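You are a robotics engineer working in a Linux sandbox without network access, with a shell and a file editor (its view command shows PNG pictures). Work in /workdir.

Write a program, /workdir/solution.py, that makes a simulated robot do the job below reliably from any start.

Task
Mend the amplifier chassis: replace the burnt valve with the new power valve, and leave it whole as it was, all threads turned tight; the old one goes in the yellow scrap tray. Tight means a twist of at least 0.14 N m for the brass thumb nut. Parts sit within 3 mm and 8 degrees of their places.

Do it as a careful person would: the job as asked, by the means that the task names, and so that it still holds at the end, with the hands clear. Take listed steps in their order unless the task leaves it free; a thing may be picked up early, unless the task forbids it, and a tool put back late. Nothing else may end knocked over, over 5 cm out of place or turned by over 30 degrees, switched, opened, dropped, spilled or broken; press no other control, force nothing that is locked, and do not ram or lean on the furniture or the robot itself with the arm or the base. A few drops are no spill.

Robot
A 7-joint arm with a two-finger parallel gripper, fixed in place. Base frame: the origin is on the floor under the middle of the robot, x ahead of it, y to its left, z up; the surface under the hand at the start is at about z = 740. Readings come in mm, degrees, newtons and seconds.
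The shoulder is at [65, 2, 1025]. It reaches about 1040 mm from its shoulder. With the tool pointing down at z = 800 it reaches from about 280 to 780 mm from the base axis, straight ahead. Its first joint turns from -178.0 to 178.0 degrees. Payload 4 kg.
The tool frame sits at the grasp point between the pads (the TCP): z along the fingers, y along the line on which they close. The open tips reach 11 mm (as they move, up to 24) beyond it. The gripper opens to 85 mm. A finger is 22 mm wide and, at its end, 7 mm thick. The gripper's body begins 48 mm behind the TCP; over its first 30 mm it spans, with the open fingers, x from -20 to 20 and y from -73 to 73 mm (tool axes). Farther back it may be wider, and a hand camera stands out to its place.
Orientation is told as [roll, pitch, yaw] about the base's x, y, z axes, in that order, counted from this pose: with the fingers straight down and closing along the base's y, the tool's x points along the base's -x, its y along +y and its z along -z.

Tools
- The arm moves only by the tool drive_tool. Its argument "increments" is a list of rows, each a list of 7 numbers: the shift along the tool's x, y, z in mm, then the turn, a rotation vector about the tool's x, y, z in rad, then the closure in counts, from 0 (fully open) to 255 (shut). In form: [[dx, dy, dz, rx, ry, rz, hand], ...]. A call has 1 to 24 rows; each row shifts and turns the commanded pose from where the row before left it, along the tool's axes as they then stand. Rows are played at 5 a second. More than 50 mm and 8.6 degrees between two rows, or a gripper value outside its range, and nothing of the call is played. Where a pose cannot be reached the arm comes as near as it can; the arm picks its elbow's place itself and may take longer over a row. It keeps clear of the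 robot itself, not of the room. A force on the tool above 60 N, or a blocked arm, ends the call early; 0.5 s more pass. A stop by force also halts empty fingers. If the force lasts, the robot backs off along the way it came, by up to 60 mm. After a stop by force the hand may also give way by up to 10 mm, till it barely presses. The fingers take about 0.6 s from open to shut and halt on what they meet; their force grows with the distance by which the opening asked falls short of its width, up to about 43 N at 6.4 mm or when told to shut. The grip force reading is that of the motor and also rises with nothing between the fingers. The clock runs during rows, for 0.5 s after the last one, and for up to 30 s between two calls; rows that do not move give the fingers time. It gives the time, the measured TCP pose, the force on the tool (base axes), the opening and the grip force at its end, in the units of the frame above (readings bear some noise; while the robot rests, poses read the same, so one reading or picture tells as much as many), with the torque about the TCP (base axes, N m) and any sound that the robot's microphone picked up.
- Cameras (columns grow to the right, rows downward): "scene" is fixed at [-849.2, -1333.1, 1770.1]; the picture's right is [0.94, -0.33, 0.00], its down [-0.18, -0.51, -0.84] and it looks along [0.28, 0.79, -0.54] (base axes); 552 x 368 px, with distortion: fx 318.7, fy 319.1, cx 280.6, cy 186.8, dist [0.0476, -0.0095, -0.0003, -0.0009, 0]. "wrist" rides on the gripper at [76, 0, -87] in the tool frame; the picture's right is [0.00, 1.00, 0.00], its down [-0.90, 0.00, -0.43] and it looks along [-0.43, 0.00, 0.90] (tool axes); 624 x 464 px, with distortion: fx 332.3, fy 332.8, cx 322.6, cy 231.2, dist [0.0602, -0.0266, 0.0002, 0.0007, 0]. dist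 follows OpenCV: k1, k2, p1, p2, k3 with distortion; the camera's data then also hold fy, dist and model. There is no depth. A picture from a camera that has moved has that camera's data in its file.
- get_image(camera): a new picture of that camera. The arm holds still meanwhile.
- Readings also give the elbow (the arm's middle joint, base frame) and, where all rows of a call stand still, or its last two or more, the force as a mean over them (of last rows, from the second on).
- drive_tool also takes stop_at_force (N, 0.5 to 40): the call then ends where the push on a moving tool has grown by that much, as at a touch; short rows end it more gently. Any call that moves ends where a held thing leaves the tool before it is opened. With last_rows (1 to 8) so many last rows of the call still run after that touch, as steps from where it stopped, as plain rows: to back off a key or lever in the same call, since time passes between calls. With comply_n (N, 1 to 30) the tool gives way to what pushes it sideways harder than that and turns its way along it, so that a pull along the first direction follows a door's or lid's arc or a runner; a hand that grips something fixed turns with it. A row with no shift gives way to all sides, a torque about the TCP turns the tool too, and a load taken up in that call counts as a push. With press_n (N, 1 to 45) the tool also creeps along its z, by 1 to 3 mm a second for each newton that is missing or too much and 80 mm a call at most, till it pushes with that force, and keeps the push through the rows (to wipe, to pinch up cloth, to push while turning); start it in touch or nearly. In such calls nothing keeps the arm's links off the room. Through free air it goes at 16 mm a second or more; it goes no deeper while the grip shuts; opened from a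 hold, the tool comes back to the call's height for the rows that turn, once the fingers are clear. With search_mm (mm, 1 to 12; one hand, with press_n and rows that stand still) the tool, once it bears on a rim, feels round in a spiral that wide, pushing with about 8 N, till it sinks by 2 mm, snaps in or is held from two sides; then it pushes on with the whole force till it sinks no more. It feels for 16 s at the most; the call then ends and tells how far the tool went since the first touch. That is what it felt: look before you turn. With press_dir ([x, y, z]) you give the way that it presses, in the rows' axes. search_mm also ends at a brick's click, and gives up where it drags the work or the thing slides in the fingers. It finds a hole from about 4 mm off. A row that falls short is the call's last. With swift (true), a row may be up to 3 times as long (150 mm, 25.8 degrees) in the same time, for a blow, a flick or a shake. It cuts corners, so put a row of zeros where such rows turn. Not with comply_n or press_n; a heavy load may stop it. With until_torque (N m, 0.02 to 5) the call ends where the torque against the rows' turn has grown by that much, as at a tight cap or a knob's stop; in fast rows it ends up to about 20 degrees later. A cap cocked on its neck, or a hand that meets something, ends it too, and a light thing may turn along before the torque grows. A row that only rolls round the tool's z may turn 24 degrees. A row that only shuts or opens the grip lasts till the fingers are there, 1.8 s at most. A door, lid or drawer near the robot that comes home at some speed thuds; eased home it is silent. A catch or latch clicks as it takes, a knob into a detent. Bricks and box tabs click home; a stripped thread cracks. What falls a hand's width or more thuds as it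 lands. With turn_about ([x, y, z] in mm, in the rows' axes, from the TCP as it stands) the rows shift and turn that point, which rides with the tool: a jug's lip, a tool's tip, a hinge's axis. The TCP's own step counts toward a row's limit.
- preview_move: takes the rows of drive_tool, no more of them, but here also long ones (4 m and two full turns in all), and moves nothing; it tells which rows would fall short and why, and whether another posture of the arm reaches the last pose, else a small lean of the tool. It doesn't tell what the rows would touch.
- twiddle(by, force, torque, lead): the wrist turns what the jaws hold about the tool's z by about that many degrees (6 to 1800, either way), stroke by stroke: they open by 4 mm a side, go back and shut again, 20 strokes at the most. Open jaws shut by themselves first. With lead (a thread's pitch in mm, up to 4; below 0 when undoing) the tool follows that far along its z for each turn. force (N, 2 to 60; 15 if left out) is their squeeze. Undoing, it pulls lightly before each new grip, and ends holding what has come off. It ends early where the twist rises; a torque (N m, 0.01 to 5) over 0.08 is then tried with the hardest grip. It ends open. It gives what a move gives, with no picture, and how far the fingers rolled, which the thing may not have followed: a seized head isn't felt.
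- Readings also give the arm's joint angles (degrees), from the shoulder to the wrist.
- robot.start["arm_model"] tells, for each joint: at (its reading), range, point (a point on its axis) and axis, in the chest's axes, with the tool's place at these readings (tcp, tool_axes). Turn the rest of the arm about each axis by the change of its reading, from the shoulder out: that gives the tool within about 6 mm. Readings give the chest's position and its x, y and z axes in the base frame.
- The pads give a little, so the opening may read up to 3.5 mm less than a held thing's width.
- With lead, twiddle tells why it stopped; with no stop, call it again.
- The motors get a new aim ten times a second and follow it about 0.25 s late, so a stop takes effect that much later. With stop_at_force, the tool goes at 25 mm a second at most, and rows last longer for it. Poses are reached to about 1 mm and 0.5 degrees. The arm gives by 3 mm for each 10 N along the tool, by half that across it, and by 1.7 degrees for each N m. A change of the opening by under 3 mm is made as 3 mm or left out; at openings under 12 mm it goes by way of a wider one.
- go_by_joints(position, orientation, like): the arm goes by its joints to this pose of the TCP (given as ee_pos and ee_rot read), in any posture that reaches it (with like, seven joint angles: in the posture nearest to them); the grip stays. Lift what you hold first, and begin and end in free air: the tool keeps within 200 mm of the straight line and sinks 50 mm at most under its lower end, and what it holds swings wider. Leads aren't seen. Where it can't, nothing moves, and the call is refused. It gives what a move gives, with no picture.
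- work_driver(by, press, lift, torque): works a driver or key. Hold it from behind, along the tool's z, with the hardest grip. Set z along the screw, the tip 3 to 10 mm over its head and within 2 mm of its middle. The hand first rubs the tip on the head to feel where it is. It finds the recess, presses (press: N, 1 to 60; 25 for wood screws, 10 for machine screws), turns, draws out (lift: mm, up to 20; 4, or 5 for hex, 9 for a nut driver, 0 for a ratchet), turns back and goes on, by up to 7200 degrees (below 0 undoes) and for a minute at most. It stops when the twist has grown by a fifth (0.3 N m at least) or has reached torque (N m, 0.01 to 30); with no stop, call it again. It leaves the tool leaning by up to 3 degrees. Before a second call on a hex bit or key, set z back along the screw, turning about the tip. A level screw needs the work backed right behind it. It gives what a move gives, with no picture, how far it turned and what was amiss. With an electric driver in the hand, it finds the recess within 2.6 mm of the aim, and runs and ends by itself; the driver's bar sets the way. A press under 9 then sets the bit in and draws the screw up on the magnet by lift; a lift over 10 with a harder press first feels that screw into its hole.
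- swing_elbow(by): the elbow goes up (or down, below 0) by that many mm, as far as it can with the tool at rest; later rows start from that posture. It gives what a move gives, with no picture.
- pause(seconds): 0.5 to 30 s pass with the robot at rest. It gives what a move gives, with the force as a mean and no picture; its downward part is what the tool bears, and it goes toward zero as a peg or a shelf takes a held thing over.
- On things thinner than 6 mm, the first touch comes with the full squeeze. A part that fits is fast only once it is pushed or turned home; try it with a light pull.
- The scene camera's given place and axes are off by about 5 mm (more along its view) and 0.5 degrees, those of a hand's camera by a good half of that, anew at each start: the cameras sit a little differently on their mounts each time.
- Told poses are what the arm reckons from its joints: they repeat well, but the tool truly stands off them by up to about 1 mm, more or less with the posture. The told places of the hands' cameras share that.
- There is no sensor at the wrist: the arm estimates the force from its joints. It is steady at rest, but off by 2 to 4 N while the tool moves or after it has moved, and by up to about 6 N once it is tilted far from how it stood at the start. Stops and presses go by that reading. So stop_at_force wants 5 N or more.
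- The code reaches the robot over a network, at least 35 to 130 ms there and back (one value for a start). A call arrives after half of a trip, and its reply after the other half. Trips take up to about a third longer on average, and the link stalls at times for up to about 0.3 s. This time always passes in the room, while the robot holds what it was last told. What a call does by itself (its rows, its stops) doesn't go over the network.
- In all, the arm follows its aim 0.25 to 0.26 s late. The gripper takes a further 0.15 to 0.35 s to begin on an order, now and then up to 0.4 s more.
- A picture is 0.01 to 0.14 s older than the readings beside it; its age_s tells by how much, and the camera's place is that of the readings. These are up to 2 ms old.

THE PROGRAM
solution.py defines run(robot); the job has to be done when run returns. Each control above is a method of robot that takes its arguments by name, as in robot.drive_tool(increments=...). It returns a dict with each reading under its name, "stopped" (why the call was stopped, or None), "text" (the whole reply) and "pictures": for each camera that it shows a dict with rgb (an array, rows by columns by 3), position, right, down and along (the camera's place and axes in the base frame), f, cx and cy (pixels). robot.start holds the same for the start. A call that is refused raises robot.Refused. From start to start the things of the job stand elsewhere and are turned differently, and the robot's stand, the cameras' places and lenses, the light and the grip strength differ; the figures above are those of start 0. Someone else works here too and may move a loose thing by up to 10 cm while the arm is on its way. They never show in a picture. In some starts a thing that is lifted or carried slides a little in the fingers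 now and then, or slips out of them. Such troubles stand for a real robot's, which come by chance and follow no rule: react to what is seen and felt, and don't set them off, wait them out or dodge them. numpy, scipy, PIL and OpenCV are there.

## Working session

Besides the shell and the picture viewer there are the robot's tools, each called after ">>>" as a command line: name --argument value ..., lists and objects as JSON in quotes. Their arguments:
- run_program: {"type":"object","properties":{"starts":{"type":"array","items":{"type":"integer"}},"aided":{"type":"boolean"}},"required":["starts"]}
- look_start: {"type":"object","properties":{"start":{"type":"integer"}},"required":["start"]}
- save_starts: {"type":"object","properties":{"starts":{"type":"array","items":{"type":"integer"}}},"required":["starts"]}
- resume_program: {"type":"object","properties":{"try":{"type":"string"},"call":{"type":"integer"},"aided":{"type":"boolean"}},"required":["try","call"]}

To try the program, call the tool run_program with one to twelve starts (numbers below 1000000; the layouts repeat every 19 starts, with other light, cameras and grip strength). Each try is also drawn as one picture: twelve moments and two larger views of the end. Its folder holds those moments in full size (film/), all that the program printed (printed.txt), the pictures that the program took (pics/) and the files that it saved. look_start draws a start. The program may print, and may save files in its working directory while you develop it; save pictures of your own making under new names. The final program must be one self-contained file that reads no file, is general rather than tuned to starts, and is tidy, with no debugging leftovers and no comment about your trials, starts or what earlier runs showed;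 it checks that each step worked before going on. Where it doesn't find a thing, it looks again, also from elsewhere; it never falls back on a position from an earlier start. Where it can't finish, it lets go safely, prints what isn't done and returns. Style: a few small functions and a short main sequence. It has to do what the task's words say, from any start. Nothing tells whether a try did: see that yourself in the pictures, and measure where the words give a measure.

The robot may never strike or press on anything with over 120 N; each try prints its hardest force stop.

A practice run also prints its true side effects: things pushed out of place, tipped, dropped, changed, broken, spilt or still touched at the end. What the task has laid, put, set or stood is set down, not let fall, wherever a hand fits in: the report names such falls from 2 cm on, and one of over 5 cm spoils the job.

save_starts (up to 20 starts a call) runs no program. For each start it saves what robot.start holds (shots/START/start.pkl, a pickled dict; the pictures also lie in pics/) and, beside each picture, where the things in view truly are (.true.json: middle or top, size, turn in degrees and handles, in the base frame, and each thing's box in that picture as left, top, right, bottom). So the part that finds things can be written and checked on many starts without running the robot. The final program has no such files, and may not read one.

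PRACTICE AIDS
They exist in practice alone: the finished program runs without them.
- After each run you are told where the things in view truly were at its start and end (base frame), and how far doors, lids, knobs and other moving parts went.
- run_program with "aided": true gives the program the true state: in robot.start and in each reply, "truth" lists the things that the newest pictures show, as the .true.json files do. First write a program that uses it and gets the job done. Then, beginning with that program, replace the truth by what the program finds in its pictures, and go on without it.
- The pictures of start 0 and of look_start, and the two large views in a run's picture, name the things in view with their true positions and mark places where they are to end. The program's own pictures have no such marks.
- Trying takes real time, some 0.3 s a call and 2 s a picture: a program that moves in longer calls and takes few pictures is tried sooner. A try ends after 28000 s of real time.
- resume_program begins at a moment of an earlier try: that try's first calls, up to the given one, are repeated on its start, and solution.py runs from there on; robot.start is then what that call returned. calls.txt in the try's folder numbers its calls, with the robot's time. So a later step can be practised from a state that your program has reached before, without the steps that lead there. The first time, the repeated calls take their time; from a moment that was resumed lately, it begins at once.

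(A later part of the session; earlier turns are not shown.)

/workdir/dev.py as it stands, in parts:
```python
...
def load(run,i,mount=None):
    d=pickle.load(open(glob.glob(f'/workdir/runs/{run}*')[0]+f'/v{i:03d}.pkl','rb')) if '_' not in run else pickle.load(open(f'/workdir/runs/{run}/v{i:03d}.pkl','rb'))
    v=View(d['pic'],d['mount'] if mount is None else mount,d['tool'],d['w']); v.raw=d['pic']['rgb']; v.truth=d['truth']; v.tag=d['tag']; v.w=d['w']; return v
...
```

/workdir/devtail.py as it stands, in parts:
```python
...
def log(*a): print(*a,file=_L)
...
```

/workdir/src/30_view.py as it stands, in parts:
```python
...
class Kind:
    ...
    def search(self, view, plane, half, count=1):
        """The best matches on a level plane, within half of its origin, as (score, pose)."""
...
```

>>> run_program --starts '[0,8]' --aided true

```text
start 0: the program ran to its end; ended at 175 s after 63 calls; force stops 0; side effects: none; picture: runs/017_start0/film.png
truly, at the start (base frame, mm): amplifier chassis middle [426.0, -92.0, 829.0], turned -125.0 degrees; red valve guard middle [408.0, -80.0, 885.0], turned -125.0 degrees; power valve middle [424.0, -57.0, 841.0], turned -125.0 degrees; power valve middle [510.0, -415.0, 798.0], turned -90.0 degrees; brass thumb nut middle [447.0, -22.0, 900.0], turned -125.0 degrees; brass thumb nut middle [368.0, -137.0, 900.0], turned -125.0 degrees; burnt valve middle [392.0, -103.0, 841.0], turned -125.0 degrees; yellow scrap tray inside top [375.0, -432.0, 754.0], turned -90.0 degrees; amplifier board middle [450.0, -210.0, 753.0], turned -90.0 degrees
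truly, at the end (base frame, mm): amplifier chassis middle [426.0, -92.0, 829.0], turned -125.0 degrees; red valve guard middle [408.0, -80.0, 885.0], turned -125.0 degrees; power valve middle [424.0, -57.0, 841.0], turned -125.0 degrees; power valve middle [510.0, -415.0, 798.0], turned -90.0 degrees; brass thumb nut middle [368.0, -137.0, 900.0], turned -125.0 degrees; burnt valve middle [392.0, -103.0, 841.0], turned -125.0 degrees; yellow scrap tray inside top [375.0, -432.0, 754.0], turned -90.0 degrees; yellow scrap tray middle [375.0, -432.0, 762.0], turned -90.0 degrees; amplifier leaflet middle [714.0, -222.0, 873.0], turned -90.0 degrees; amplifier board middle [450.0, -210.0, 753.0], turned -90.0 degrees
Trouble: the lying valve was not found.
Trouble: the lying valve was not found.
Trouble: the lying valve was not found.
Trouble: the lying valve was not found.
Not done: stand the new valve ready; take off the left nut; take off the right nut; take off the guard; find the burnt valve; put the burnt valve in the tray; plug in the new valve; put the guard back; tighten the left nut; tighten the right nut.

start 8: the program ran to its end; ended at 976 s after 337 calls; force stops 0; side effects: none; picture: runs/017_start8/film.png
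truly, at the start (base frame, mm): amplifier chassis middle [512.0, 375.0, 829.0], turned -14.0 degrees; red valve guard middle [506.0, 353.0, 885.0], turned -14.0 degrees; power valve middle [479.0, 360.0, 841.0], turned -14.0 degrees; power valve middle [809.0, 246.0, 765.0], turned 26.0 degrees; brass thumb nut middle [438.0, 370.0, 900.0], turned -14.0 degrees; brass thumb nut middle [574.0, 336.0, 900.0], turned -14.0 degrees; burnt valve middle [533.0, 347.0, 841.0], turned -14.0 degrees; yellow scrap tray inside top [675.0, 119.0, 754.0], turned -45.0 degrees
truly, at the end (base frame, mm): amplifier chassis middle [494.0, 367.0, 829.0], turned -22.0 degrees; red valve guard middle [485.0, 346.0, 885.0], turned -22.0 degrees; power valve middle [460.0, 356.0, 841.0], turned -22.0 degrees; power valve middle [512.0, 336.0, 841.0], turned -22.0 degrees; brass thumb nut middle [421.0, 372.0, 900.0], turned 13.0 degrees; brass thumb nut middle [551.0, 320.0, 900.0], turned 49.0 degrees; burnt valve middle [679.0, 123.0, 769.0], turned 25.0 degrees; yellow scrap tray inside top [675.0, 119.0, 754.0], turned -45.0 degrees; amplifier board middle [571.0, 329.0, 753.0], turned -45.0 degrees; yellow scrap tray middle [675.0, 119.0, 762.0], turned -45.0 degrees; amplifier leaflet middle [803.0, 502.0, 873.0], turned -51.0 degrees
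Trouble: the left nut does not get tight.
The amplifier is mended.
```

```bash
cd /workdir && cut -c1-230 runs/017_start0/log.txt | head -40
```

```text
  [look 0] find_board<survey
    t9 W19 by_joints<swing<travel [296.2, -123.9, 1167.8] [0.0, 35.3, 149.9] F [-0.9, -1.5, -1.1] Tz 0.04 w 85.3 q [-21, -32, 0, 115, 5, 62, -8] 
  [look 1] view_of<find_board<survey
    t16 W34 move<travel<view_of [378.8, 35.6, 1003.7] [0.2, 36.0, 105.0] F [0.9, -1.4, 0.4] Tz -0.09 w 85.3 q [55, 12, 21, 113, 31, 70, -123] 
  [look 2] view_of<find<survey
    t19 W42 move<travel<view_of [385.9, 11.4, 1028.9] [-0.2, 35.3, 104.9] F [0.8, -0.8, -1.4] Tz -0.23 w 85.3 q [53, 8, 23, 112, 32, 72, -118] 
  [look 3] view_of<calibrate<survey
    t22 W49 move<travel<calibrate [370.1, -131.6, 1046.1] [-0.1, -0.3, 36.8] F [0.3, 1.1, -1.6] Tz -0.09 w 85.3 q [19, 4, 47, 102, -4, 73, -114] 
  [look 4] calibrate<survey
    t23 W53 move<travel<calibrate [370.4, -131.8, 961.0] [0.1, -0.1, 36.8] F [1.0, 0.3, -0.2] Tz 0.0 w 85.3 q [18, 12, 50, 113, -11, 58, -106] 
  [look 5] calibrate<survey
    t36 W76 by_joints<swing<travel [370.0, -132.0, 960.8] [-0.3, -0.1, -83.4] F [0.9, -0.5, -1.1] Tz 0.08 w 85.3 q [-20, 9, 2, 112, 0, 57, 120] 
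  [look 6] calibrate<survey
    t38 W81 move<travel<calibrate [370.3, -132.6, 1016.3] [0.2, -0.1, -143.2] F [-0.1, -0.2, -1.5] Tz -0.09 w 85.3 q [-15, 6, 8, 106, 0, 68, 61] 
  [look 7] calibrate<survey
    t51 W104 by_joints<swing<travel [529.2, -408.4, 944.9] [-0.1, -4.3, -15.0] F [1.7, 0.5, -0.3] Tz -0.05 w 85.3 q [-41, 44, 0, 58, -2, 72, -152] 
    t52 W106 move<travel<view_of [529.3, -409.2, 877.8] [0.0, -4.7, -15.0] F [0.5, 0.0, -1.0] Tz -0.01 w 85.3 q [-42, 47, 0, 65, -1, 63, -152] 
  [look 8] view_of<find_standing_spare<find_spare<ready_spare
    t55 W113 move<travel<view_of [571.1, -348.7, 860.2] [-0.3, 35.4, 45.0] F [1.8, 0.3, -1.3] Tz -0.14 w 85.3 q [-17, 63, 5, 45, 26, 87, -119] 
  [look 9] view_of<find<find_loose<find_spare
    t57 W118 move<travel<view_of [574.6, -300.4, 985.4] [-0.1, 35.4, 60.3] F [1.5, 1.1, -1.1] Tz -0.08 w 85.3 q [-12, 48, 3, 54, 31, 88, -109] 
  [look 10] view_of<find<find_loose<find_spare
    t64 W134 move<travel<view_of [488.2, -431.0, 1012.3] [0.1, 15.9, -135.1] F [1.4, 0.9, 0.5] Tz 0.01 w 85.3 q [-70, 54, -56, 45, 27, 92, 77] 
  [look 11] view_of<find<find_loose<find_spare
    t70 W148 move<travel<view_of [489.5, -381.0, 1101.9] [-0.4, 15.7, 134.8] F [1.3, -0.7, -1.2] Tz -0.17 w 85.3 q [-61, 28, -36, 65, 21, 75, -17] 
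  [look 12] view_of<find<find_loose<find_spare
    t76 W162 move<travel<view_of [378.6, 29.2, 1004.7] [-0.4, 35.5, 104.8] F [-0.8, -0.4, -1.1] Tz 0.02 w 85.3 q [5, 14, -37, 113, 40, 78, -135] 
  [look 13] view_of<find<find_chassis
    t82 W175 move<travel<view_of [529.4, -409.8, 877.4] [0.1, -4.4, -15.0] F [0.4, -1.4, -0.2] Tz -0.06 w 85.3 q [-46, 48, -9, 64, 5, 63, -156] 
  [look 14] view_of<find_standing_spare<find_spare<ready_spare
    t85 W182 move<travel<view_of [554.2, -335.5, 860.0] [0.1, 35.3, 60.1] F [1.2, 1.0, -0.5] Tz -0.12 w 85.3 q [-20, 54, -7, 66, 42, 74, -121] 
  [look 15] view_of<find<find_loose<find_spare
    t87 W188 move<travel<view_of [575.0, -299.8, 985.9] [0.1, 35.2, 60.2] F [0.8, -0.1, -1.5] Tz -0.25 w 85.3 q [-17, 48, -8, 53, 39, 91, -112] 
  [look 16] view_of<find<find_loose<find_spare
    t95 W205 move<travel<view_of [488.2, -431.5, 1012.8] [-0.1, 15.9, -134.7] F [-0.1, 1.3, -1.0] Tz -0.14 w 85.3 q [-71, 56, -64, 44, 34, 94, 75] 
  [look 17] view_of<find<find_loose<find_spare
    t103 W222 by_joints<swing<travel [490.0, -381.1, 1101.0] [-0.1, 15.5, 134.9] F [1.1, 0.0, -1.1] Tz -0.16 w 85.3 q [-41, 25, 0, 66, 0, 73, -4] 
  [look 18] view_of<find<find_loose<find_spare
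    t110 W239 move<travel<view_of [378.9, 29.4, 1004.2] [0.0, 35.6, 104.9] F [0.3, -0.7, -0.8] Tz -0.02 w 85.3 q [24, 12, -14, 113, 36, 74, -130] 
  [look 19] view_of<find<find_chassis
```

View /workdir/runs/017_start8/film.png

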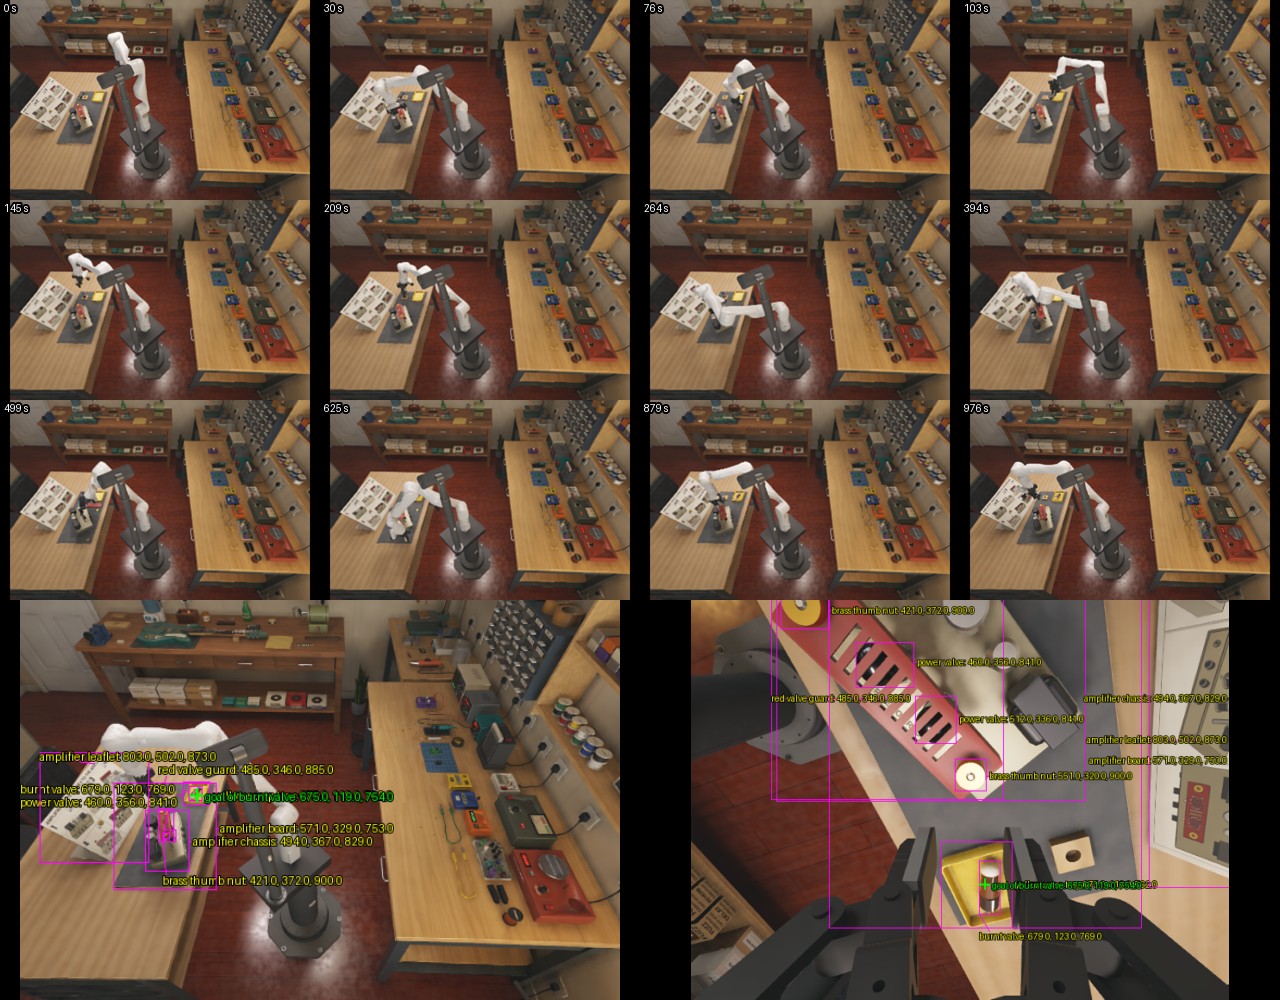

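```bash
cd /workdir && cat > lg.py <<'EOF'
import sys,re
run=sys.argv[1]; a=float(sys.argv[2]) if len(sys.argv)>2 else 0; b=float(sys.argv[3]) if len(sys.argv)>3 else 1e9
pat=sys.argv[4] if len(sys.argv)>4 else ''
t=0
for l in open(f'runs/{run}/log.txt'):
    m=re.match(r'\s+t(\d+) W(\d+) (\S+) \[(.*?)\] \[(.*?)\] F \[(.*?)\] Tz (\S+) w (\S+) q \[(.*?)\] ?(.*)',l)
    if m:
        t=int(m[1])
        f=lambda s,d=0:','.join(('%.'+str(d)+'f')%float(x) for x in s.split(','))
        F=max(abs(float(x)) for x in m[6].split(','))
        s=f"{t} {'<'.join(m[3].split('<')[:2])} {f(m[4],1)} r{f(m[5])} "+(f"F{f(m[6])} " if F>4.5 else '')+f"w{m[8]} q{f(m[9])} {m[10][:110]}"
    else: s=l.rstrip()[:150]
    if a<=t<=b and re.search(pat,s): print(s)
EOF
python3 lg.py 017_start8 0 420; tail -1 runs/017_start8/log.txt | cut -c1-60
```

```text
  [look 0] find_board<survey
6 move<travel 391.5,377.9,1168.3 r0,35,165 w85.0 q45,23,-38,70,49,94,-94 
  [look 1] view_of<find_board<survey
10 move<travel 410.5,409.3,1004.5 r0,36,150 w85.0 q51,39,-31,74,52,88,-119 
  [look 2] view_of<find<survey
12 move<travel 430.7,395.5,1029.2 r0,36,150 w85.0 q49,37,-31,73,52,88,-114 
  [look 3] view_of<calibrate<survey
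15 move<travel 439.2,368.5,1045.7 r0,0,104 w85.0 q26,34,-34,63,18,86,-133 
  [look 4] calibrate<survey
17 move<travel 440.1,368.5,961.7 r0,0,104 w85.0 q25,37,-33,74,20,73,-135 
  [look 5] calibrate<survey
30 by_joints<swing 439.8,368.2,961.1 r-0,-0,-16 w85.0 q43,33,-1,75,1,70,119 
  [look 6] calibrate<survey
33 move<travel 439.1,368.1,1016.8 r0,0,-76 w85.0 q51,31,12,69,-6,79,64 
  [look 7] calibrate<survey
45 by_joints<swing 762.6,227.2,946.5 r-0,-14,45 w85.0 q15,57,1,33,-8,76,-148 
46 move<travel 763.0,227.2,878.9 r-0,-14,45 w85.0 q15,59,1,42,-9,66,-147 
  [look 8] view_of<find_standing_spare<find_spare<ready_spare
50 move<travel 706.3,283.4,860.3 r0,35,135 w85.0 q41,61,9,50,29,66,-93 
  [look 9] view_of<find<find_loose<find_spare
52 move<travel 740.8,285.1,859.5 r-0,36,150 w85.0 q38,58,6,56,33,53,-82 
  [look 10] view_of<find<find_loose<find_spare
54 grip<plan_grasp 740.7,285.1,859.8 r-0,36,150 w36.3 q38,58,6,56,33,53,-82 
56 move<travel 804.7,205.8,833.4 r-20,-0,122 w36.3 q8,63,-13,45,6,53,-73 
  [look 11] reach_for<take<ready_spare
58 move<settle 807.9,208.3,817.7 r-20,-0,120 w36.3 q9,64,-12,45,6,51,-76 
58 by_joints<settle 808.2,207.8,818.5 r-20,-0,120 w36.3 q9,64,-12,45,6,51,-75 
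61 move<reach_for 819.6,214.4,782.0 r-20,-0,120 w36.3 q10,69,-11,41,5,51,-75 
62 grip<take 819.5,214.6,782.1 r-20,-0,120 w28.1 q10,69,-11,41,5,51,-75 
64 move<lift 819.8,214.5,807.5 r-20,-0,120 w28.1 q10,67,-11,40,5,53,-75 
69 move<travel 819.6,214.5,964.9 r-20,-0,120 w28.1 q11,63,-10,18,4,78,-75 
72 move<travel 548.5,175.2,966.3 r0,-0,106 w28.1 q14,32,-7,77,4,70,-96 
73 move<travel 548.9,175.3,813.2 r0,-0,106 w28.1 q15,43,-7,89,6,48,-98 
76 move<put_down 549.5,175.3,783.3 r0,-0,106 w28.1 q15,46,-6,90,6,44,-98 stopped in row 9: the force on the tool changed by as much as was asked; the commanded pose now lies on the ro
78 grip<release 549.5,175.3,783.3 r0,-0,106 w36.3 q15,46,-6,90,6,44,-98 
79 move<draw_back 549.4,176.1,839.0 r0,-0,106 w36.3 q15,41,-6,87,5,51,-97 
82 move<travel 463.5,226.5,859.4 r0,36,165 w36.3 q62,30,17,122,64,25,-122 
  [look 12] view_of<find<find_loose<find_spare
84 grip<plan_grasp 463.7,226.4,859.1 r0,36,165 w36.3 q62,30,17,122,64,25,-122 
85 move<travel 463.2,226.7,958.8 r0,36,165 w36.3 q57,17,9,115,47,40,-99 
90 move<travel 562.9,140.4,956.6 r-0,47,-71 w36.3 q-35,80,-98,70,39,86,70 
93 move<travel 562.9,139.2,812.8 r-0,47,-71 w36.3 q-37,92,-92,74,48,78,76 
  [look 13] reach_for<take<ready_spare
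94 move<settle 555.7,150.2,801.6 r-0,47,-74 w36.3 q-38,93,-91,78,49,73,73 
95 by_joints<settle 557.1,150.1,801.8 r-0,47,-74 w36.3 q-38,92,-88,78,46,72,74 
97 move<reach_for 548.5,177.0,775.7 r-0,47,-73 w36.3 q-36,93,-86,80,48,67,73 
98 grip<take 548.6,176.9,775.7 r-0,47,-73 w28.1 q-36,93,-86,80,48,67,73 
100 move<lift 549.0,176.7,800.5 r-0,47,-73 w28.1 q-36,91,-87,80,46,68,72 
103 move<travel 549.2,176.9,958.6 r-0,47,-73 w28.1 q-35,78,-96,76,37,78,65 
108 by_joints<swing 458.2,143.3,1121.7 r0,0,-87 w28.1 q18,14,-1,75,0,89,73 
112 by_joints<swing 461.6,133.0,1121.3 r0,-0,-16 w28.1 q15,15,-3,75,1,89,145 
117 by_joints<swing 750.6,229.4,1008.1 r0,-45,-10 w28.1 q28,38,0,76,47,38,109 
118 move<travel 750.6,229.1,867.5 r0,-45,-10 w28.1 q36,49,12,84,59,21,86 
  [look 14] check_load<check_stripe<stand_in_block<ready_spare
122 move<travel 750.4,230.0,869.7 r0,-44,-11 w28.1 q34,48,9,83,57,23,90 
  [look 15] check_load<stand_in_block<ready_spare
123 move<settle 746.7,228.9,847.1 r0,-44,-10 w28.1 q36,50,12,85,60,20,85 
124 by_joints<settle 746.8,229.1,847.8 r0,-44,-11 w28.1 q36,50,12,85,60,20,85 
127 move<lower 747.6,229.8,828.6 r0,-44,-11 w28.1 q38,52,15,85,61,17,81 
128 grip<release 747.4,228.8,827.1 r0,-44,-10 w37.4 q38,52,15,85,61,17,81 
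129 move<draw_back 709.3,236.1,866.6 r0,-44,-10 w37.4 q41,46,15,91,61,20,80 
132 move<travel 709.4,236.3,956.9 r0,-44,-10 w37.4 q34,37,4,86,53,32,97 
145 by_joints<swing 742.0,209.2,957.4 r-0,-15,45 w37.4 q14,51,2,43,-10,72,-146 
146 move<travel 741.3,209.8,916.3 r-0,-14,45 w37.4 q14,53,2,48,-10,66,-145 
  [look 16] view_of<find_standing_spare<find_spare<ready_spare
150 move<travel 727.8,257.9,867.2 r0,15,135 w37.4 q26,63,-1,35,16,77,-75 
  [look 17] view_of<find_standing_spare<find_spare<ready_spare
152 move<travel 727.4,258.3,958.0 r0,15,135 w37.4 q27,63,0,19,15,92,-71 
156 move<travel 736.5,143.7,953.0 r0,66,-105 w37.4 q-37,88,-95,64,36,55,63 
157 move<travel 737.0,143.5,806.3 r0,66,-105 w37.4 q-37,101,-92,63,40,51,74 
  [look 18] view_of<find_standing_spare<find_spare<ready_spare
158 grip<plan_grasp 736.5,143.6,806.0 r0,65,-105 w37.4 q-37,101,-92,63,40,51,73 
159 grip<plan_grasp 736.5,143.6,806.0 r0,65,-105 w37.4 q-37,101,-92,63,40,51,73 
161 move<travel 736.5,144.3,952.2 r0,65,-105 w37.4 q-37,88,-95,64,35,55,63 
166 by_joints<swing 473.7,88.4,1121.9 r0,-0,-84 w37.4 q10,15,-2,75,0,89,83 
168 by_joints<swing 457.9,144.4,1121.3 r0,-0,-60 w37.4 q19,15,0,75,0,89,99 
171 by_joints<swing 707.1,233.0,958.8 r0,-20,-52 w37.4 q28,55,0,36,19,84,98 
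172 move<travel 743.9,246.5,887.7 r0,-20,-52 w37.4 q28,66,0,25,19,84,98 
  [look 19] reach_for<take<ready_spare
174 move<settle 747.0,241.0,871.0 r0,-20,-52 w37.4 q27,67,0,27,19,82,98 
174 by_joints<settle 747.2,241.0,871.5 r0,-20,-52 w37.4 q27,67,0,27,19,82,98 
176 move<reach_for 754.8,230.5,834.5 r0,-20,-52 w37.4 q26,69,0,29,19,77,97 
178 grip<take 754.7,230.4,834.6 r0,-20,-52 w27.7 q26,69,0,29,19,77,98 
180 move<lift 754.9,230.8,859.3 r0,-20,-52 w27.7 q26,68,0,27,19,80,99 
181 move<travel 754.5,229.0,875.2 r0,-20,-40 w27.7 q25,62,-2,37,21,72,108 
  [look 20] check_load<check_stripe<stand_in_block<ready_spare
187 move<travel 715.7,216.2,1015.9 r0,-20,-40 w27.7 q25,51,-3,35,20,85,112 
190 by_joints<by_joints 712.8,210.7,1003.7 r11,-3,-101 w27.7 q21,51,-2,34,10,86,57 
194 by_joints<by_joints 712.0,210.3,999.6 r0,8,-160 w27.7 q17,51,0,34,0,86,2 
198 by_joints<by_joints 714.4,208.5,1003.9 r-12,-3,141 w27.7 q13,51,0,34,-9,86,-53 
201 by_joints<by_joints 719.1,209.0,1016.1 r-1,-20,80 w27.7 q9,52,0,33,-19,86,-109 
203 move<travel 758.1,221.2,875.6 r-1,-20,80 w27.7 q9,62,0,36,-20,74,-105 
  [look 21] check_load<stand_in_block<ready_spare
204 move<settle 757.2,221.9,853.7 r-1,-21,80 w27.7 q9,63,0,38,-21,71,-103 
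205 by_joints<settle 757.8,222.0,854.1 r-0,-21,80 w27.7 q9,64,0,37,-21,71,-103 
208 move<lower 758.2,222.5,834.2 r-0,-21,80 w27.7 q9,65,0,39,-21,69,-102 
209 grip<release 757.8,222.0,832.8 r-0,-21,80 w37.1 q9,65,0,40,-21,68,-102 
211 move<draw_back 754.1,201.9,884.0 r-0,-21,80 w37.1 q7,61,0,38,-21,73,-102 
213 move<travel 742.6,209.4,917.5 r0,-14,45 w37.1 q18,53,13,47,-19,68,-141 
  [look 22] view_of<find_standing_spare<find_spare<ready_spare
214 grip<plan_grasp 742.6,209.4,917.3 r0,-14,45 w37.1 q18,53,13,47,-19,68,-141 
215 grip<plan_grasp 742.6,209.5,917.3 r0,-14,45 w34.3 q18,53,13,47,-19,68,-141 
219 move<travel 438.8,370.1,973.9 r0,0,104 w34.3 q46,33,3,74,-2,72,-118 
  [look 23] reach_for<remove_nut
221 move<settle 438.9,370.2,957.6 r0,0,104 w34.3 q46,33,3,76,-2,70,-118 
221 by_joints<settle 438.9,370.2,957.6 r0,0,104 w34.3 q46,33,3,76,-2,70,-118 
224 move<reach_for 438.0,370.6,919.0 r0,0,104 w33.9 q46,35,3,80,-2,64,-118 
233 spin<remove_nut 438.4,369.5,919.3 r0,0,104 w34.3 q81,59,86,81,-59,90,-76 
241 spin<remove_nut 438.5,369.9,920.2 r0,-0,104 w33.9 q81,59,86,81,-59,90,-76 
248 spin<remove_nut 438.6,370.4,921.7 r-0,0,104 w33.9 q81,59,86,81,-59,90,-76 
256 spin<remove_nut 437.9,370.5,922.8 r-0,0,104 w33.9 q82,59,86,81,-59,90,-76 
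264 spin<remove_nut 437.6,370.4,922.8 r-0,0,104 w33.9 q81,59,86,81,-59,90,-77 
272 spin<remove_nut 438.1,370.6,923.5 r-0,-0,104 w34.3 q82,59,86,81,-59,90,-76 
280 spin<remove_nut 438.6,370.4,923.9 r-0,0,104 w33.5 q81,59,86,81,-59,91,-76 
287 spin<remove_nut 438.4,370.3,925.2 r-0,-0,104 w34.3 q81,59,86,81,-59,91,-76 
300 twiddle< 437.1,370.5,931.0 r0,0,54 w21.4 q25,40,-35,78,23,69,172 fingers rolled: -310.0 | strokes: 2 | stopped: it has come off its thread and is still held
302 move<lift 436.6,370.4,956.3 r0,0,54 w21.4 q22,39,-40,75,25,73,171 
320 move<travel 294.2,441.3,959.2 r0,-0,16 w21.4 q42,33,-32,82,18,69,119 
322 move<travel 294.6,441.6,805.3 r0,0,16 w21.4 q45,45,-26,93,24,47,113 
324 move<put_down 295.3,441.5,775.8 r0,0,16 w21.4 q46,47,-24,94,26,43,112 stopped in row 9: the force on the tool changed by as much as was asked; the commanded pose now lies on the ro
326 grip<release 295.3,441.5,774.8 r0,0,16 w30.4 q46,47,-24,94,26,43,112 
327 move<draw_back 295.1,441.4,830.6 r0,-0,16 w30.4 q44,42,-28,92,24,51,114 
328 grip<plan_grasp 295.1,441.5,830.3 r0,0,16 w34.3 q44,42,-28,92,24,51,114 
330 move<travel 295.0,441.2,956.6 r0,-0,16 w34.3 q42,34,-33,82,19,68,118 
343 by_joints<swing 573.5,336.1,973.5 r0,0,93 w34.3 q33,45,1,50,-1,83,-119 
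  [look 24] reach_for<remove_nut
344 move<settle 574.0,336.9,957.4 r0,0,93 w34.3 q33,46,1,52,-1,81,-119 
345 by_joints<settle 574.0,336.8,957.8 r0,0,93 w34.3 q33,46,1,52,-1,81,-119 
347 move<reach_for 574.3,336.9,918.7 r0,0,93 w34.3 q33,47,1,56,-1,75,-119 
356 spin<remove_nut 574.1,336.8,919.9 r-0,-0,93 w34.3 q56,56,62,58,-48,87,-94 
366 spin<remove_nut 574.5,336.6,920.0 r0,0,93 w34.3 q56,56,60,58,-46,86,-94 
376 spin<remove_nut 574.8,336.3,921.1 r-0,0,93 w33.5 q55,55,58,58,-45,85,-95 
385 spin<remove_nut 574.4,336.5,922.1 r-0,-0,93 w34.3 q56,56,62,58,-48,87,-94 
394 spin<remove_nut 574.5,336.2,922.6 r0,0,93 w34.3 q56,56,60,58,-46,87,-94 
403 spin<remove_nut 574.5,335.9,923.5 r-0,0,93 w34.3 q55,55,59,58,-45,86,-95 
412 spin<remove_nut 574.6,336.1,924.4 r-0,-0,93 w33.5 q56,56,63,58,-48,87,-94 
    t976 W1563 move<hands_clear [549.8, 320.7, 1014.2] [0.2,
```

```bash
cd /workdir && python3 lg.py 017_start8 421 1000 | grep -v "spin<"; python3 - <<'EOF'
import pickle,glob
last={}
for i in range(60):
    try: d=pickle.load(open(f'/workdir/runs/017_start8/v{i:03d}.pkl','rb'))
    except: break
    for t in d['truth'] or []:
        if t['name'] in('amplifier chassis','amplifier leaflet','amplifier board','yellow scrap tray'):
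            v=(t['centre'],t['yaw'])
            if last.get(t['name'])!=v: print(i,t['name'],v); last[t['name']]=v
EOF
```

```text
433 twiddle< 572.6,336.8,930.7 r0,-0,13 w21.1 q30,47,-6,56,4,76,157 fingers rolled: -280.0 | strokes: 2 | stopped: it has come off its thread and is still held
435 move<lift 572.5,336.4,955.7 r0,-0,13 w21.1 q30,46,-6,53,4,80,157 
446 move<travel 572.5,336.6,959.2 r0,-0,13 w21.1 q30,46,-6,53,4,80,157 
448 move<travel 526.2,219.3,959.6 r0,0,-14 w21.1 q23,31,-2,79,1,68,139 
449 move<travel 526.0,219.5,806.1 r-0,0,-14 w21.1 q24,43,0,90,0,46,140 
452 move<put_down 525.8,219.3,775.9 r-0,0,-14 w21.1 q24,46,-1,91,1,42,139 stopped in row 9: the force on the tool changed by as much as was asked; the commanded pose now lies on the ro
453 grip<release 526.0,219.4,776.0 r-0,0,-14 w30.0 q24,46,-1,91,1,42,139 
454 move<draw_back 525.7,218.6,831.6 r-0,0,-14 w30.0 q23,40,-2,89,1,50,139 
456 grip<plan_grasp 525.8,218.6,831.5 r-0,0,-14 w59.3 q23,40,-2,89,1,50,139 
457 move<travel 525.8,218.0,952.6 r-0,0,-14 w59.3 q24,32,-1,80,1,67,140 
459 move<travel 505.8,352.2,956.0 r-0,0,-14 w59.3 q36,39,-3,66,2,74,126 
  [look 25] reach_for<take<remove_guard
460 move<settle 505.8,352.6,940.2 r-0,0,-14 w59.3 q37,40,-2,68,1,72,126 
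460 by_joints<settle 505.7,352.6,940.5 r-0,0,-14 w59.3 q37,40,-2,68,1,72,126 
463 move<reach_for 505.8,353.1,901.1 r-0,0,-14 w59.3 q36,42,-2,71,2,66,126 
465 grip<take 505.7,353.1,901.0 r-0,0,-14 w46.0 q36,42,-2,71,2,66,126 
466 move<lift 505.6,353.3,927.0 r0,0,-14 w46.0 q36,40,-3,69,2,70,126 
469 move<travel 505.4,353.3,957.8 r-0,0,-14 w46.0 q36,39,-3,66,2,74,126 
473 move<travel 610.5,220.6,958.4 r0,0,-134 w46.0 q33,43,25,60,-17,79,34 
474 move<travel 610.7,220.5,805.1 r0,0,-134 w46.0 q32,52,22,72,-20,58,38 
477 move<put_down 610.9,220.6,774.8 r0,0,-134 w46.0 q32,55,21,73,-21,55,38 stopped in row 9: the force on the tool changed by as much as was asked; the commanded pose now lies on the ro
478 grip<release 610.1,221.5,775.0 r0,0,-134 w55.8 q32,55,21,73,-21,55,38 
480 move<draw_back 610.3,220.7,829.7 r0,0,-134 w55.8 q32,50,21,71,-19,61,37 
482 move<travel 468.9,290.0,968.6 r-0,35,-120 w55.8 q20,15,-3,116,-47,26,76 
  [look 26] view_of<tell_valves_apart
485 move<travel 584.2,67.6,940.2 r-0,35,-150 w55.8 q-1,20,3,114,-57,24,83 
  [look 27] view_of<find<find_loose<scrap_burnt_valve
486 grip<plan_grasp 584.1,67.9,940.2 r-0,35,-150 w36.3 q-1,20,3,114,-57,24,83 
491 move<travel 520.7,298.3,911.2 r0,-45,76 w36.3 q29,33,24,111,-81,53,-52 
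  [look 28] reach_for<take<scrap_burnt_valve
492 move<settle 524.2,311.1,899.5 r0,-45,76 w36.3 q29,35,23,110,-83,52,-51 
493 by_joints<settle 525.1,310.3,900.8 r-0,-45,76 w36.3 q29,35,23,110,-83,52,-51 
496 move<reach_for 531.7,337.3,872.4 r0,-45,76 w36.3 q31,39,21,108,-88,50,-49 
497 grip<take 531.1,337.2,872.7 r0,-45,76 w28.1 q31,39,21,108,-88,50,-49 
499 move<lift 531.8,337.1,897.5 r-0,-45,76 w28.1 q31,36,22,107,-84,50,-54 heard: pop
501 move<travel 532.2,336.6,1010.2 r-0,-45,76 w28.1 q34,25,25,100,-67,55,-75 
504 move<travel 624.6,210.7,969.6 r0,36,120 w28.1 q58,51,47,63,0,72,-85 
504 move<travel 624.2,210.3,940.2 r-0,36,120 w28.1 q58,52,46,66,0,69,-86 
  [look 29] view_of<find<find_loose<scrap_burnt_valve
506 move<travel 663.7,145.5,820.1 r-0,37,115 w28.1 q51,63,45,68,-2,57,-90 
509 move<put_down 663.3,145.4,786.3 r-0,38,114 F-2,3,5 w28.1 q51,67,44,69,-3,54,-92 
510 grip<release 663.1,145.3,784.5 r0,37,115 w36.3 q50,67,44,68,-3,55,-91 
512 move<draw_back 648.8,176.2,828.9 r0,37,115 w36.3 q53,63,45,67,-2,61,-92 
515 move<travel 742.2,209.5,917.2 r0,-14,45 w36.3 q26,55,36,48,-40,73,-132 
  [look 30] view_of<find_standing_spare<find_spare<ready_spare
516 grip<plan_grasp 742.1,209.6,917.4 r0,-14,45 w36.3 q26,55,36,48,-40,73,-132 
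517 grip<plan_grasp 742.1,209.6,917.3 r0,-14,45 w36.3 q26,55,36,48,-40,73,-132 
519 move<travel 711.4,224.9,871.0 r0,-45,-2 w36.3 q52,48,40,97,-74,4,-143 
  [look 31] reach_for<take<fit_spare
520 move<settle 721.7,228.5,857.6 r-0,-45,-2 w36.3 q50,50,37,95,-74,3,-142 
521 by_joints<settle 721.5,228.5,858.8 r0,-45,-2 w36.3 q50,50,38,95,-74,3,-142 
523 move<reach_for 749.2,227.0,830.8 r-0,-45,-2 w36.3 q46,54,34,90,-75,2,-141 
524 grip<take 749.2,227.0,831.2 r-0,-45,-2 w28.1 q46,54,34,90,-75,2,-141 
527 move<lift 749.0,227.1,855.8 r-0,-45,-2 w28.1 q51,54,43,90,-73,9,-147 
529 move<travel 749.2,227.4,1010.3 r-0,-45,-2 w28.1 q60,49,68,82,-55,34,-167 
534 by_joints<swing 461.5,132.8,1120.9 r0,0,33 w28.1 q20,15,2,75,0,90,-164 
536 by_joints<swing 404.3,246.1,1121.6 r0,0,93 w28.1 q34,15,-1,74,0,90,-122 
540 by_joints<swing 532.0,336.2,1011.2 r-0,-45,76 w28.1 q15,24,0,99,-57,45,-82 
542 move<travel 530.8,336.1,913.9 r-0,-45,76 w28.1 q11,34,-6,106,-71,36,-61 
  [look 32] check_load<check_stripe<plug_in<fit_spare
543 move<settle 529.6,336.9,890.5 r0,-45,73 w28.1 q11,36,-8,109,-78,31,-55 
544 by_joints<settle 530.3,336.4,891.2 r0,-45,73 w28.1 q11,36,-8,108,-78,31,-55 
546 move<lower 530.0,336.8,885.7 r0,-45,73 w28.1 q11,36,-9,109,-79,31,-54 stopped in row 6: the force on the tool changed by as much as was asked; the commanded pose now lies on the ro
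563 press<lower 529.7,335.8,878.6 r0,-46,73 F0,0,6 w28.1 q8,38,-11,110,-84,31,-47 the tool went since the first touch: [-0.2, -1.1, -5.1]
564 by_joints<press 529.7,335.6,878.8 r0,-47,73 w28.1 q8,38,-11,110,-84,31,-47 
566 press<plug_in 530.0,336.2,873.1 r0,-47,73 F-5,-3,24 w28.1 q8,39,-11,110,-86,30,-44 heard: snap
567 by_joints<press 530.0,336.2,873.6 r0,-47,73 F-2,1,6 w28.1 q8,39,-11,110,-86,30,-45 
  [look 33] check_load<fit_spare
568 move<settle 530.1,336.4,873.6 r0,-47,73 F-2,-1,5 w28.1 q8,39,-11,110,-85,30,-45 
568 by_joints<settle 530.1,336.4,873.6 r0,-47,73 F-2,-1,5 w28.1 q8,39,-11,110,-85,30,-45 
571 grip<release 529.7,336.3,873.8 r0,-47,73 w37.4 q8,39,-11,110,-86,30,-45 
572 move<draw_back 519.0,298.4,910.3 r-0,-47,73 w37.4 q5,32,-9,113,-78,35,-51 
573 move<travel 518.6,298.2,956.1 r-0,-47,73 w37.4 q6,27,-7,110,-70,39,-63 
576 move<travel 541.6,377.4,957.7 r-0,6,75 w37.4 q50,51,29,46,-18,90,-134 
576 move<travel 541.3,378.2,922.4 r-0,6,75 w37.4 q50,52,29,50,-19,85,-133 
  [look 34] view_of<straighten<fit_spare
578 move<travel 523.6,362.9,926.1 r0,-4,120 w37.4 q43,43,16,65,-16,72,-86 
  [look 35] view_of<straighten<fit_spare
580 move<travel 523.5,362.8,956.0 r0,-4,120 w37.4 q43,42,16,62,-15,77,-87 
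582 move<travel 534.2,264.7,958.0 r-0,35,150 w37.4 q67,32,30,93,24,48,-87 
583 move<travel 534.2,264.6,889.2 r0,35,150 w37.4 q67,39,30,98,24,39,-92 
  [look 36] view_of<find<find_loose<fit_guard
585 grip<plan_grasp 534.3,264.8,889.4 r-0,35,150 w58.5 q67,39,30,98,24,39,-92 
588 move<travel 611.2,219.8,829.6 r-0,0,-134 w58.5 q12,51,-19,69,16,61,13 
  [look 37] reach_for<take<fit_guard
589 move<settle 612.0,220.7,813.2 r-0,0,-134 w58.5 q12,52,-18,70,17,59,12 
590 by_joints<settle 611.8,220.6,812.8 r-0,0,-134 w58.5 q12,52,-18,70,17,59,12 
593 move<reach_for 611.6,221.0,775.1 r-0,0,-134 w58.5 q12,55,-17,71,17,55,12 
595 grip<take 611.8,220.8,775.3 r-0,0,-134 w46.0 q12,55,-17,71,17,55,12 
598 move<lift 612.1,220.8,800.3 r-0,0,-134 w46.0 q12,53,-18,70,17,58,12 
599 move<travel 611.8,221.0,958.7 r-0,0,-134 w46.0 q12,44,-19,58,13,79,15 
603 move<travel 506.4,353.3,958.2 r0,0,-14 w46.0 q17,47,-47,64,33,80,106 
604 move<travel 505.7,353.0,947.1 r0,0,-14 w46.0 q16,47,-47,66,33,79,105 
  [look 38] check_load<fit_guard
605 move<settle 505.1,354.2,923.7 r0,0,-14 w46.0 q16,48,-46,68,34,76,104 
606 by_joints<settle 505.1,354.3,923.4 r0,0,-14 w46.0 q16,48,-46,68,34,76,104 
609 move<lower 505.6,354.1,901.2 r0,0,-14 w46.0 q16,50,-45,70,34,73,103 stopped in row 13: the force on the tool changed by as much as was asked; the commanded pose now lies on the r
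611 grip<release 505.7,354.1,901.3 r0,0,-14 w55.8 q16,50,-45,70,34,73,103 
612 move<draw_back 504.4,354.1,956.8 r0,0,-14 w55.8 q17,46,-46,65,32,80,106 
615 move<travel 311.8,375.6,955.1 r0,35,-75 w55.8 q-8,30,-59,114,-8,31,68 
617 move<travel 312.8,376.8,819.6 r0,35,-75 w55.8 q1,47,-47,121,0,8,71 
  [look 39] view_of<find<find_loose<fit_nut
618 grip<plan_grasp 312.8,376.8,819.5 r-0,36,-75 w34.3 q1,48,-48,121,0,9,71 
620 move<travel 297.0,440.5,831.8 r0,0,-103 w34.3 q62,39,1,93,-1,47,16 
  [look 40] reach_for<take<fit_nut
621 move<settle 296.4,441.9,815.4 r0,0,-103 w34.3 q62,40,1,93,-1,45,16 
622 by_joints<settle 297.8,441.5,814.6 r0,0,-103 w34.3 q62,40,1,93,-1,45,16 
624 move<reach_for 297.2,441.4,776.3 r0,0,-103 w34.3 q62,44,0,94,0,40,16 
626 grip<take 297.3,441.4,776.4 r0,0,-104 w20.7 q62,44,0,94,-1,40,15 
628 move<lift 297.5,441.8,802.2 r0,0,-104 w20.7 q62,42,0,93,0,43,15 
631 move<travel 437.7,370.9,964.3 r0,0,-16 w20.7 q30,36,-25,74,15,72,108 
  [look 41] check_load<fit_nut
632 move<settle 437.1,371.2,938.8 r0,0,-16 w20.3 q31,37,-23,77,14,68,108 
633 by_joints<settle 437.1,371.2,938.2 r0,0,-16 w20.3 q31,37,-23,77,14,68,108 
635 move<lower 437.7,370.6,925.3 r-0,0,-16 F0,-0,7 w20.3 q31,37,-23,78,15,66,108 
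637 grip<fit_nut 437.7,370.5,925.3 r-0,0,-16 w31.6 q31,37,-23,78,15,66,108 
638 move<settle 437.7,370.5,925.4 r-0,0,-16 w31.6 q31,37,-23,78,15,66,108 
638 by_joints<settle 437.7,370.5,925.4 r-0,0,-16 w31.6 q31,37,-23,78,15,66,108 
722 twiddle<tighten 437.5,370.6,917.8 r0,-0,93 w32.0 q45,35,2,80,-1,63,-130 fingers rolled: 286.0 | strokes: 3 | stopped: the twist at the wrist rose to the torque asked for
726 move<settle 437.2,371.1,918.9 r0,0,-2 w32.0 q78,80,116,81,-83,117,-175 out of reach, approached as far as the arm can: row 13 (row 13: joint 6, 7 at its end (1 is at the shoulder); 
738 by_joints<settle 443.2,369.5,918.7 r0,0,-46 F7,1,-2 w32.0 q24,41,-35,79,-155,-67,-108 
741 twiddle<tighten 442.2,370.2,917.9 r-0,-0,-46 w0.0 q24,41,-35,78,-155,-68,-108 fingers rolled: 0.0 | strokes: 0 | stopped: the jaws are shut, and hold nothing
742 move<settle 445.3,368.1,917.7 r1,-1,-46 F9,0,-4 w30.8 q24,40,-35,79,-154,-66,-108 
743 by_joints<settle 445.2,368.0,917.8 r1,-1,-46 F9,0,-4 w31.2 q24,40,-35,79,-154,-66,-108 
746 twiddle<tighten 443.5,369.6,917.3 r0,-0,-46 w0.0 q24,41,-35,78,-155,-67,-108 fingers rolled: 0.0 | strokes: 0 | stopped: the jaws are shut, and hold nothing
747 move<settle 445.0,366.9,917.8 r0,-1,-46 F8,-2,-2 w31.2 q24,41,-35,79,-154,-67,-108 
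748 by_joints<settle 445.0,366.9,917.8 r0,-1,-46 F8,-2,-2 w31.2 q24,41,-35,79,-154,-67,-108 
750 twiddle<tighten 443.0,368.9,917.3 r0,-0,-46 w0.0 q24,41,-35,78,-155,-67,-108 fingers rolled: 0.0 | strokes: 0 | stopped: the jaws are shut, and hold nothing
752 move<settle 444.5,367.5,918.4 r0,-0,-46 F7,1,-2 w31.6 q24,41,-35,79,-154,-67,-108 
753 by_joints<settle 444.4,367.6,918.4 r0,-0,-46 F8,-1,-1 w31.6 q24,41,-35,79,-154,-67,-108 
755 twiddle<tighten 442.4,368.5,918.1 r0,0,-46 w0.0 q24,41,-36,78,-155,-67,-108 fingers rolled: 0.0 | strokes: 0 | stopped: the jaws are shut, and hold nothing
756 move<settle 443.2,369.5,918.7 r0,-0,-46 F6,3,-2 w31.6 q24,41,-35,78,-155,-67,-108 
757 by_joints<settle 443.2,369.6,918.7 r0,-0,-46 F6,2,-1 w32.0 q24,41,-35,78,-155,-67,-108 
760 twiddle<tighten 442.5,370.7,917.4 r0,0,-46 w0.0 q24,41,-36,78,-155,-67,-108 fingers rolled: 0.0 | strokes: 0 | stopped: the jaws are shut, and hold nothing
761 move<settle 443.2,369.6,919.1 r0,-0,-46 F8,3,-3 w31.6 q24,40,-35,79,-155,-67,-109 
762 by_joints<settle 443.2,369.7,919.1 r0,-0,-46 F8,2,-2 w32.0 q24,40,-35,79,-155,-67,-109 
765 twiddle<tighten 442.8,371.0,918.0 r0,0,-46 w0.0 q24,41,-36,78,-155,-67,-108 fingers rolled: 0.0 | strokes: 0 | stopped: the jaws are shut, and hold nothing
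766 move<settle 442.7,369.8,918.7 r0,-0,-46 F8,2,-1 w31.6 q24,40,-35,79,-154,-67,-109 
767 by_joints<settle 442.8,369.9,918.8 r0,-0,-46 F7,2,-1 w32.0 q24,41,-35,79,-154,-67,-109 
769 twiddle<tighten 442.2,370.4,918.2 r0,-0,-46 w0.0 q24,41,-36,78,-155,-67,-108 fingers rolled: 0.0 | strokes: 0 | stopped: the jaws are shut, and hold nothing
771 move<settle 442.8,370.4,917.8 r0,-0,-46 F8,4,-3 w31.6 q24,41,-35,78,-154,-67,-109 
771 by_joints<settle 442.7,370.3,917.9 r0,-0,-46 F8,4,-2 w32.0 q24,41,-35,78,-154,-67,-109 
773 move<draw_back 437.6,369.9,974.1 r-0,-0,-46 w30.8 q24,38,-37,73,-157,-76,-107 
784 by_joints<swing 448.8,255.9,1003.6 r-0,36,-120 w30.8 q14,8,-4,117,-43,33,74 
  [look 42] view_of<find<find_chassis
787 grip<plan_grasp 448.8,256.0,1003.6 r0,36,-120 w33.9 q14,8,-4,117,-43,33,73 
790 move<travel 420.9,372.6,973.4 r0,-0,-14 w33.9 q39,32,-11,76,6,71,115 
  [look 43] reach_for<fit_nut
792 move<settle 420.1,372.0,957.0 r0,0,-14 w33.9 q38,32,-11,78,6,68,114 
792 by_joints<settle 420.2,372.1,957.3 r0,-0,-14 w33.9 q38,32,-11,78,6,68,114 
794 move<reach_for 420.0,371.8,918.8 r0,-0,-14 w33.9 q38,35,-11,82,7,63,114 
809 twiddle<tighten 420.7,372.5,917.9 r-0,0,-6 w33.1 q36,35,-16,82,10,63,120 fingers rolled: 27.0 | strokes: 2 | stopped: the twist at the wrist rose to the torque asked for
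810 move<settle 421.0,372.2,919.5 r-0,0,-44 w33.1 q41,35,-7,82,4,63,86 
811 by_joints<settle 420.9,372.2,918.5 r-0,0,-44 w33.1 q41,35,-7,82,4,63,86 
823 twiddle<tighten 420.9,371.6,917.8 r-0,0,-54 w31.2 q42,34,-5,82,3,63,77 fingers rolled: 2.0 | strokes: 2 | stopped: the twist at the wrist rose to the torque asked for
825 move<draw_back 420.6,371.6,972.8 r-0,0,-54 w33.9 q42,31,-6,76,3,71,77 
828 move<travel 525.3,152.4,819.6 r0,35,-90 w33.9 q-15,45,-19,101,-34,41,119 
  [look 44] view_of<find<find_loose<fit_nut
829 grip<plan_grasp 525.9,152.3,819.7 r0,35,-90 w33.9 q-15,45,-19,101,-34,41,119 
832 move<travel 528.0,218.6,832.4 r0,0,-140 w33.9 q45,43,34,90,-29,54,38 
  [look 45] reach_for<take<fit_nut
833 move<settle 526.3,218.9,814.9 r0,0,-140 w33.9 q45,45,33,91,-29,52,39 
834 by_joints<settle 526.1,219.1,814.1 r0,0,-140 w33.9 q45,45,33,91,-29,51,39 
836 move<reach_for 525.7,219.0,775.5 r-0,-0,-140 w33.9 q43,48,31,92,-31,47,40 
837 grip<take 526.1,219.3,775.7 r-0,0,-140 w20.3 q43,48,31,92,-31,47,40 
839 move<lift 526.2,218.9,801.1 r-0,0,-140 w20.3 q44,46,32,91,-29,50,39 
841 move<travel 525.3,218.6,959.0 r-0,0,-140 w20.3 q46,34,37,80,-21,71,32 
845 move<travel 551.2,319.8,963.8 r-0,0,-27 w20.3 q38,41,10,60,-7,78,124 
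  [look 46] check_load<fit_nut
846 move<settle 551.0,321.6,938.1 r-0,0,-27 w20.3 q38,42,10,63,-7,74,124 
847 by_joints<settle 550.8,321.6,937.9 r-0,0,-27 w20.3 q38,42,10,63,-7,74,124 
849 move<lower 550.0,321.3,925.1 r-0,0,-27 F-2,-0,6 w20.3 q37,43,10,65,-7,72,124 
851 grip<fit_nut 550.0,321.3,925.2 r-0,0,-27 w31.2 q37,43,9,65,-7,72,124 
852 move<settle 550.1,319.9,925.2 r-0,0,-27 w31.2 q37,43,9,65,-7,72,124 
853 by_joints<settle 550.0,320.1,925.3 r-0,0,-27 w31.2 q37,43,9,65,-7,72,124 
943 twiddle<tighten 550.0,320.9,917.8 r0,0,80 w31.2 q31,43,-2,65,2,70,-133 fingers rolled: 277.0 | strokes: 3 | stopped: the twist at the wrist rose to the torque asked for
947 move<settle 549.1,320.3,918.0 r0,0,-4 w31.2 q61,80,116,67,-90,117,-175 out of reach, approached as far as the arm can: row 12 (row 12: joint 6, 7 at its end (1 is at the shoulder); 
961 by_joints<settle 550.3,320.3,918.9 r-0,-0,-57 w31.2 q16,48,-37,64,-152,-75,-107 
973 twiddle<tighten 550.6,320.3,918.0 r0,-0,-64 w31.2 q16,48,-35,65,-153,-74,-114 fingers rolled: 2.0 | strokes: 2 | stopped: the twist at the wrist rose to the torque asked for
975 move<draw_back 550.0,320.3,974.0 r0,-0,-64 w31.2 q17,45,-36,59,-154,-82,-112 
976 move<hands_clear 549.8,320.7,1014.2 r0,-0,-64 w31.2 q18,44,-36,53,-155,-88,-111 
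0 amplifier chassis ([512.0, 375.0, 829.0], -14.0)
2 amplifier board ([572.0, 329.0, 753.0], -45.0)
2 amplifier leaflet ([803.0, 502.0, 873.0], -51.0)
4 yellow scrap tray ([675.0, 119.0, 762.0], -45.0)
24 yellow scrap tray ([676.0, 119.0, 762.0], -45.0)
42 amplifier chassis ([494.0, 367.0, 829.0], -22.0)
42 amplifier board ([571.0, 329.0, 753.0], -45.0)
42 yellow scrap tray ([675.0, 119.0, 762.0], -45.0)
```

```bash
cd /workdir && cat > prof.py <<'EOF'
import sys,re,collections
run=sys.argv[1]; t0=w0=0; T=collections.Counter();Wd=collections.Counter();N=collections.Counter(); look=0
for l in open(f'runs/{run}/log.txt'):
    m=re.match(r'\s+t(\d+) W(\d+) (\S+)',l)
    if not m: look+='look' in l; continue
    t,w=int(m[1]),int(m[2]); k='<'.join(m[3].split('<')[:2])+('+look' if look else ''); look=0
    if k.startswith('spin'): k='spin'
    T[k]+=t-t0;Wd[k]+=w-w0;N[k]+=1;t0,w0=t,w
for k,v in Wd.most_common(16): print(k,N[k],'sim',T[k],'wall',v)
EOF
python3 prof.py 017_start8; awk '{print $1,$2}' runs/017_start8/log.txt | grep ^t | awk 'NR%15==0' | tr '\n' ' '; nproc; uptime
```

```text
spin 32 sim 271 wall 461
move<travel 59 sim 158 wall 249
move<travel+look 16 sim 51 wall 120
twiddle<tighten 12 sim 97 wall 118
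by_joints<swing 12 sim 72 wall 104
twiddle< 2 sim 25 wall 58
by_joints<swing+look 2 sim 25 wall 51
move<settle+look 19 sim 23 wall 49
by_joints<settle 31 sim 47 wall 49
by_joints<by_joints 4 sim 14 wall 45
move<lift 11 sim 23 wall 33
grip<plan_grasp+look 10 sim 15 wall 30
move<reach_for 12 sim 29 wall 27
grip<release 9 sim 14 wall 26
move<lower 6 sim 15 wall 24
press<lower 1 sim 17 wall 24
t58 W128 t94 W215 t129 W293 t174 W379 t209 W489 t280 W694 t356 W909 t454 W1055 t482 W1077 t512 W1103 t543 W1128 t580 W1174 t609 W1199 t635 W1222 t741 W1334 t765 W1364 t811 W1404 t849 W1440 t973 W1561 2
 16:12:59 up  3:38,  0 users,  load average: 0.06, 0.05, 0.22
```

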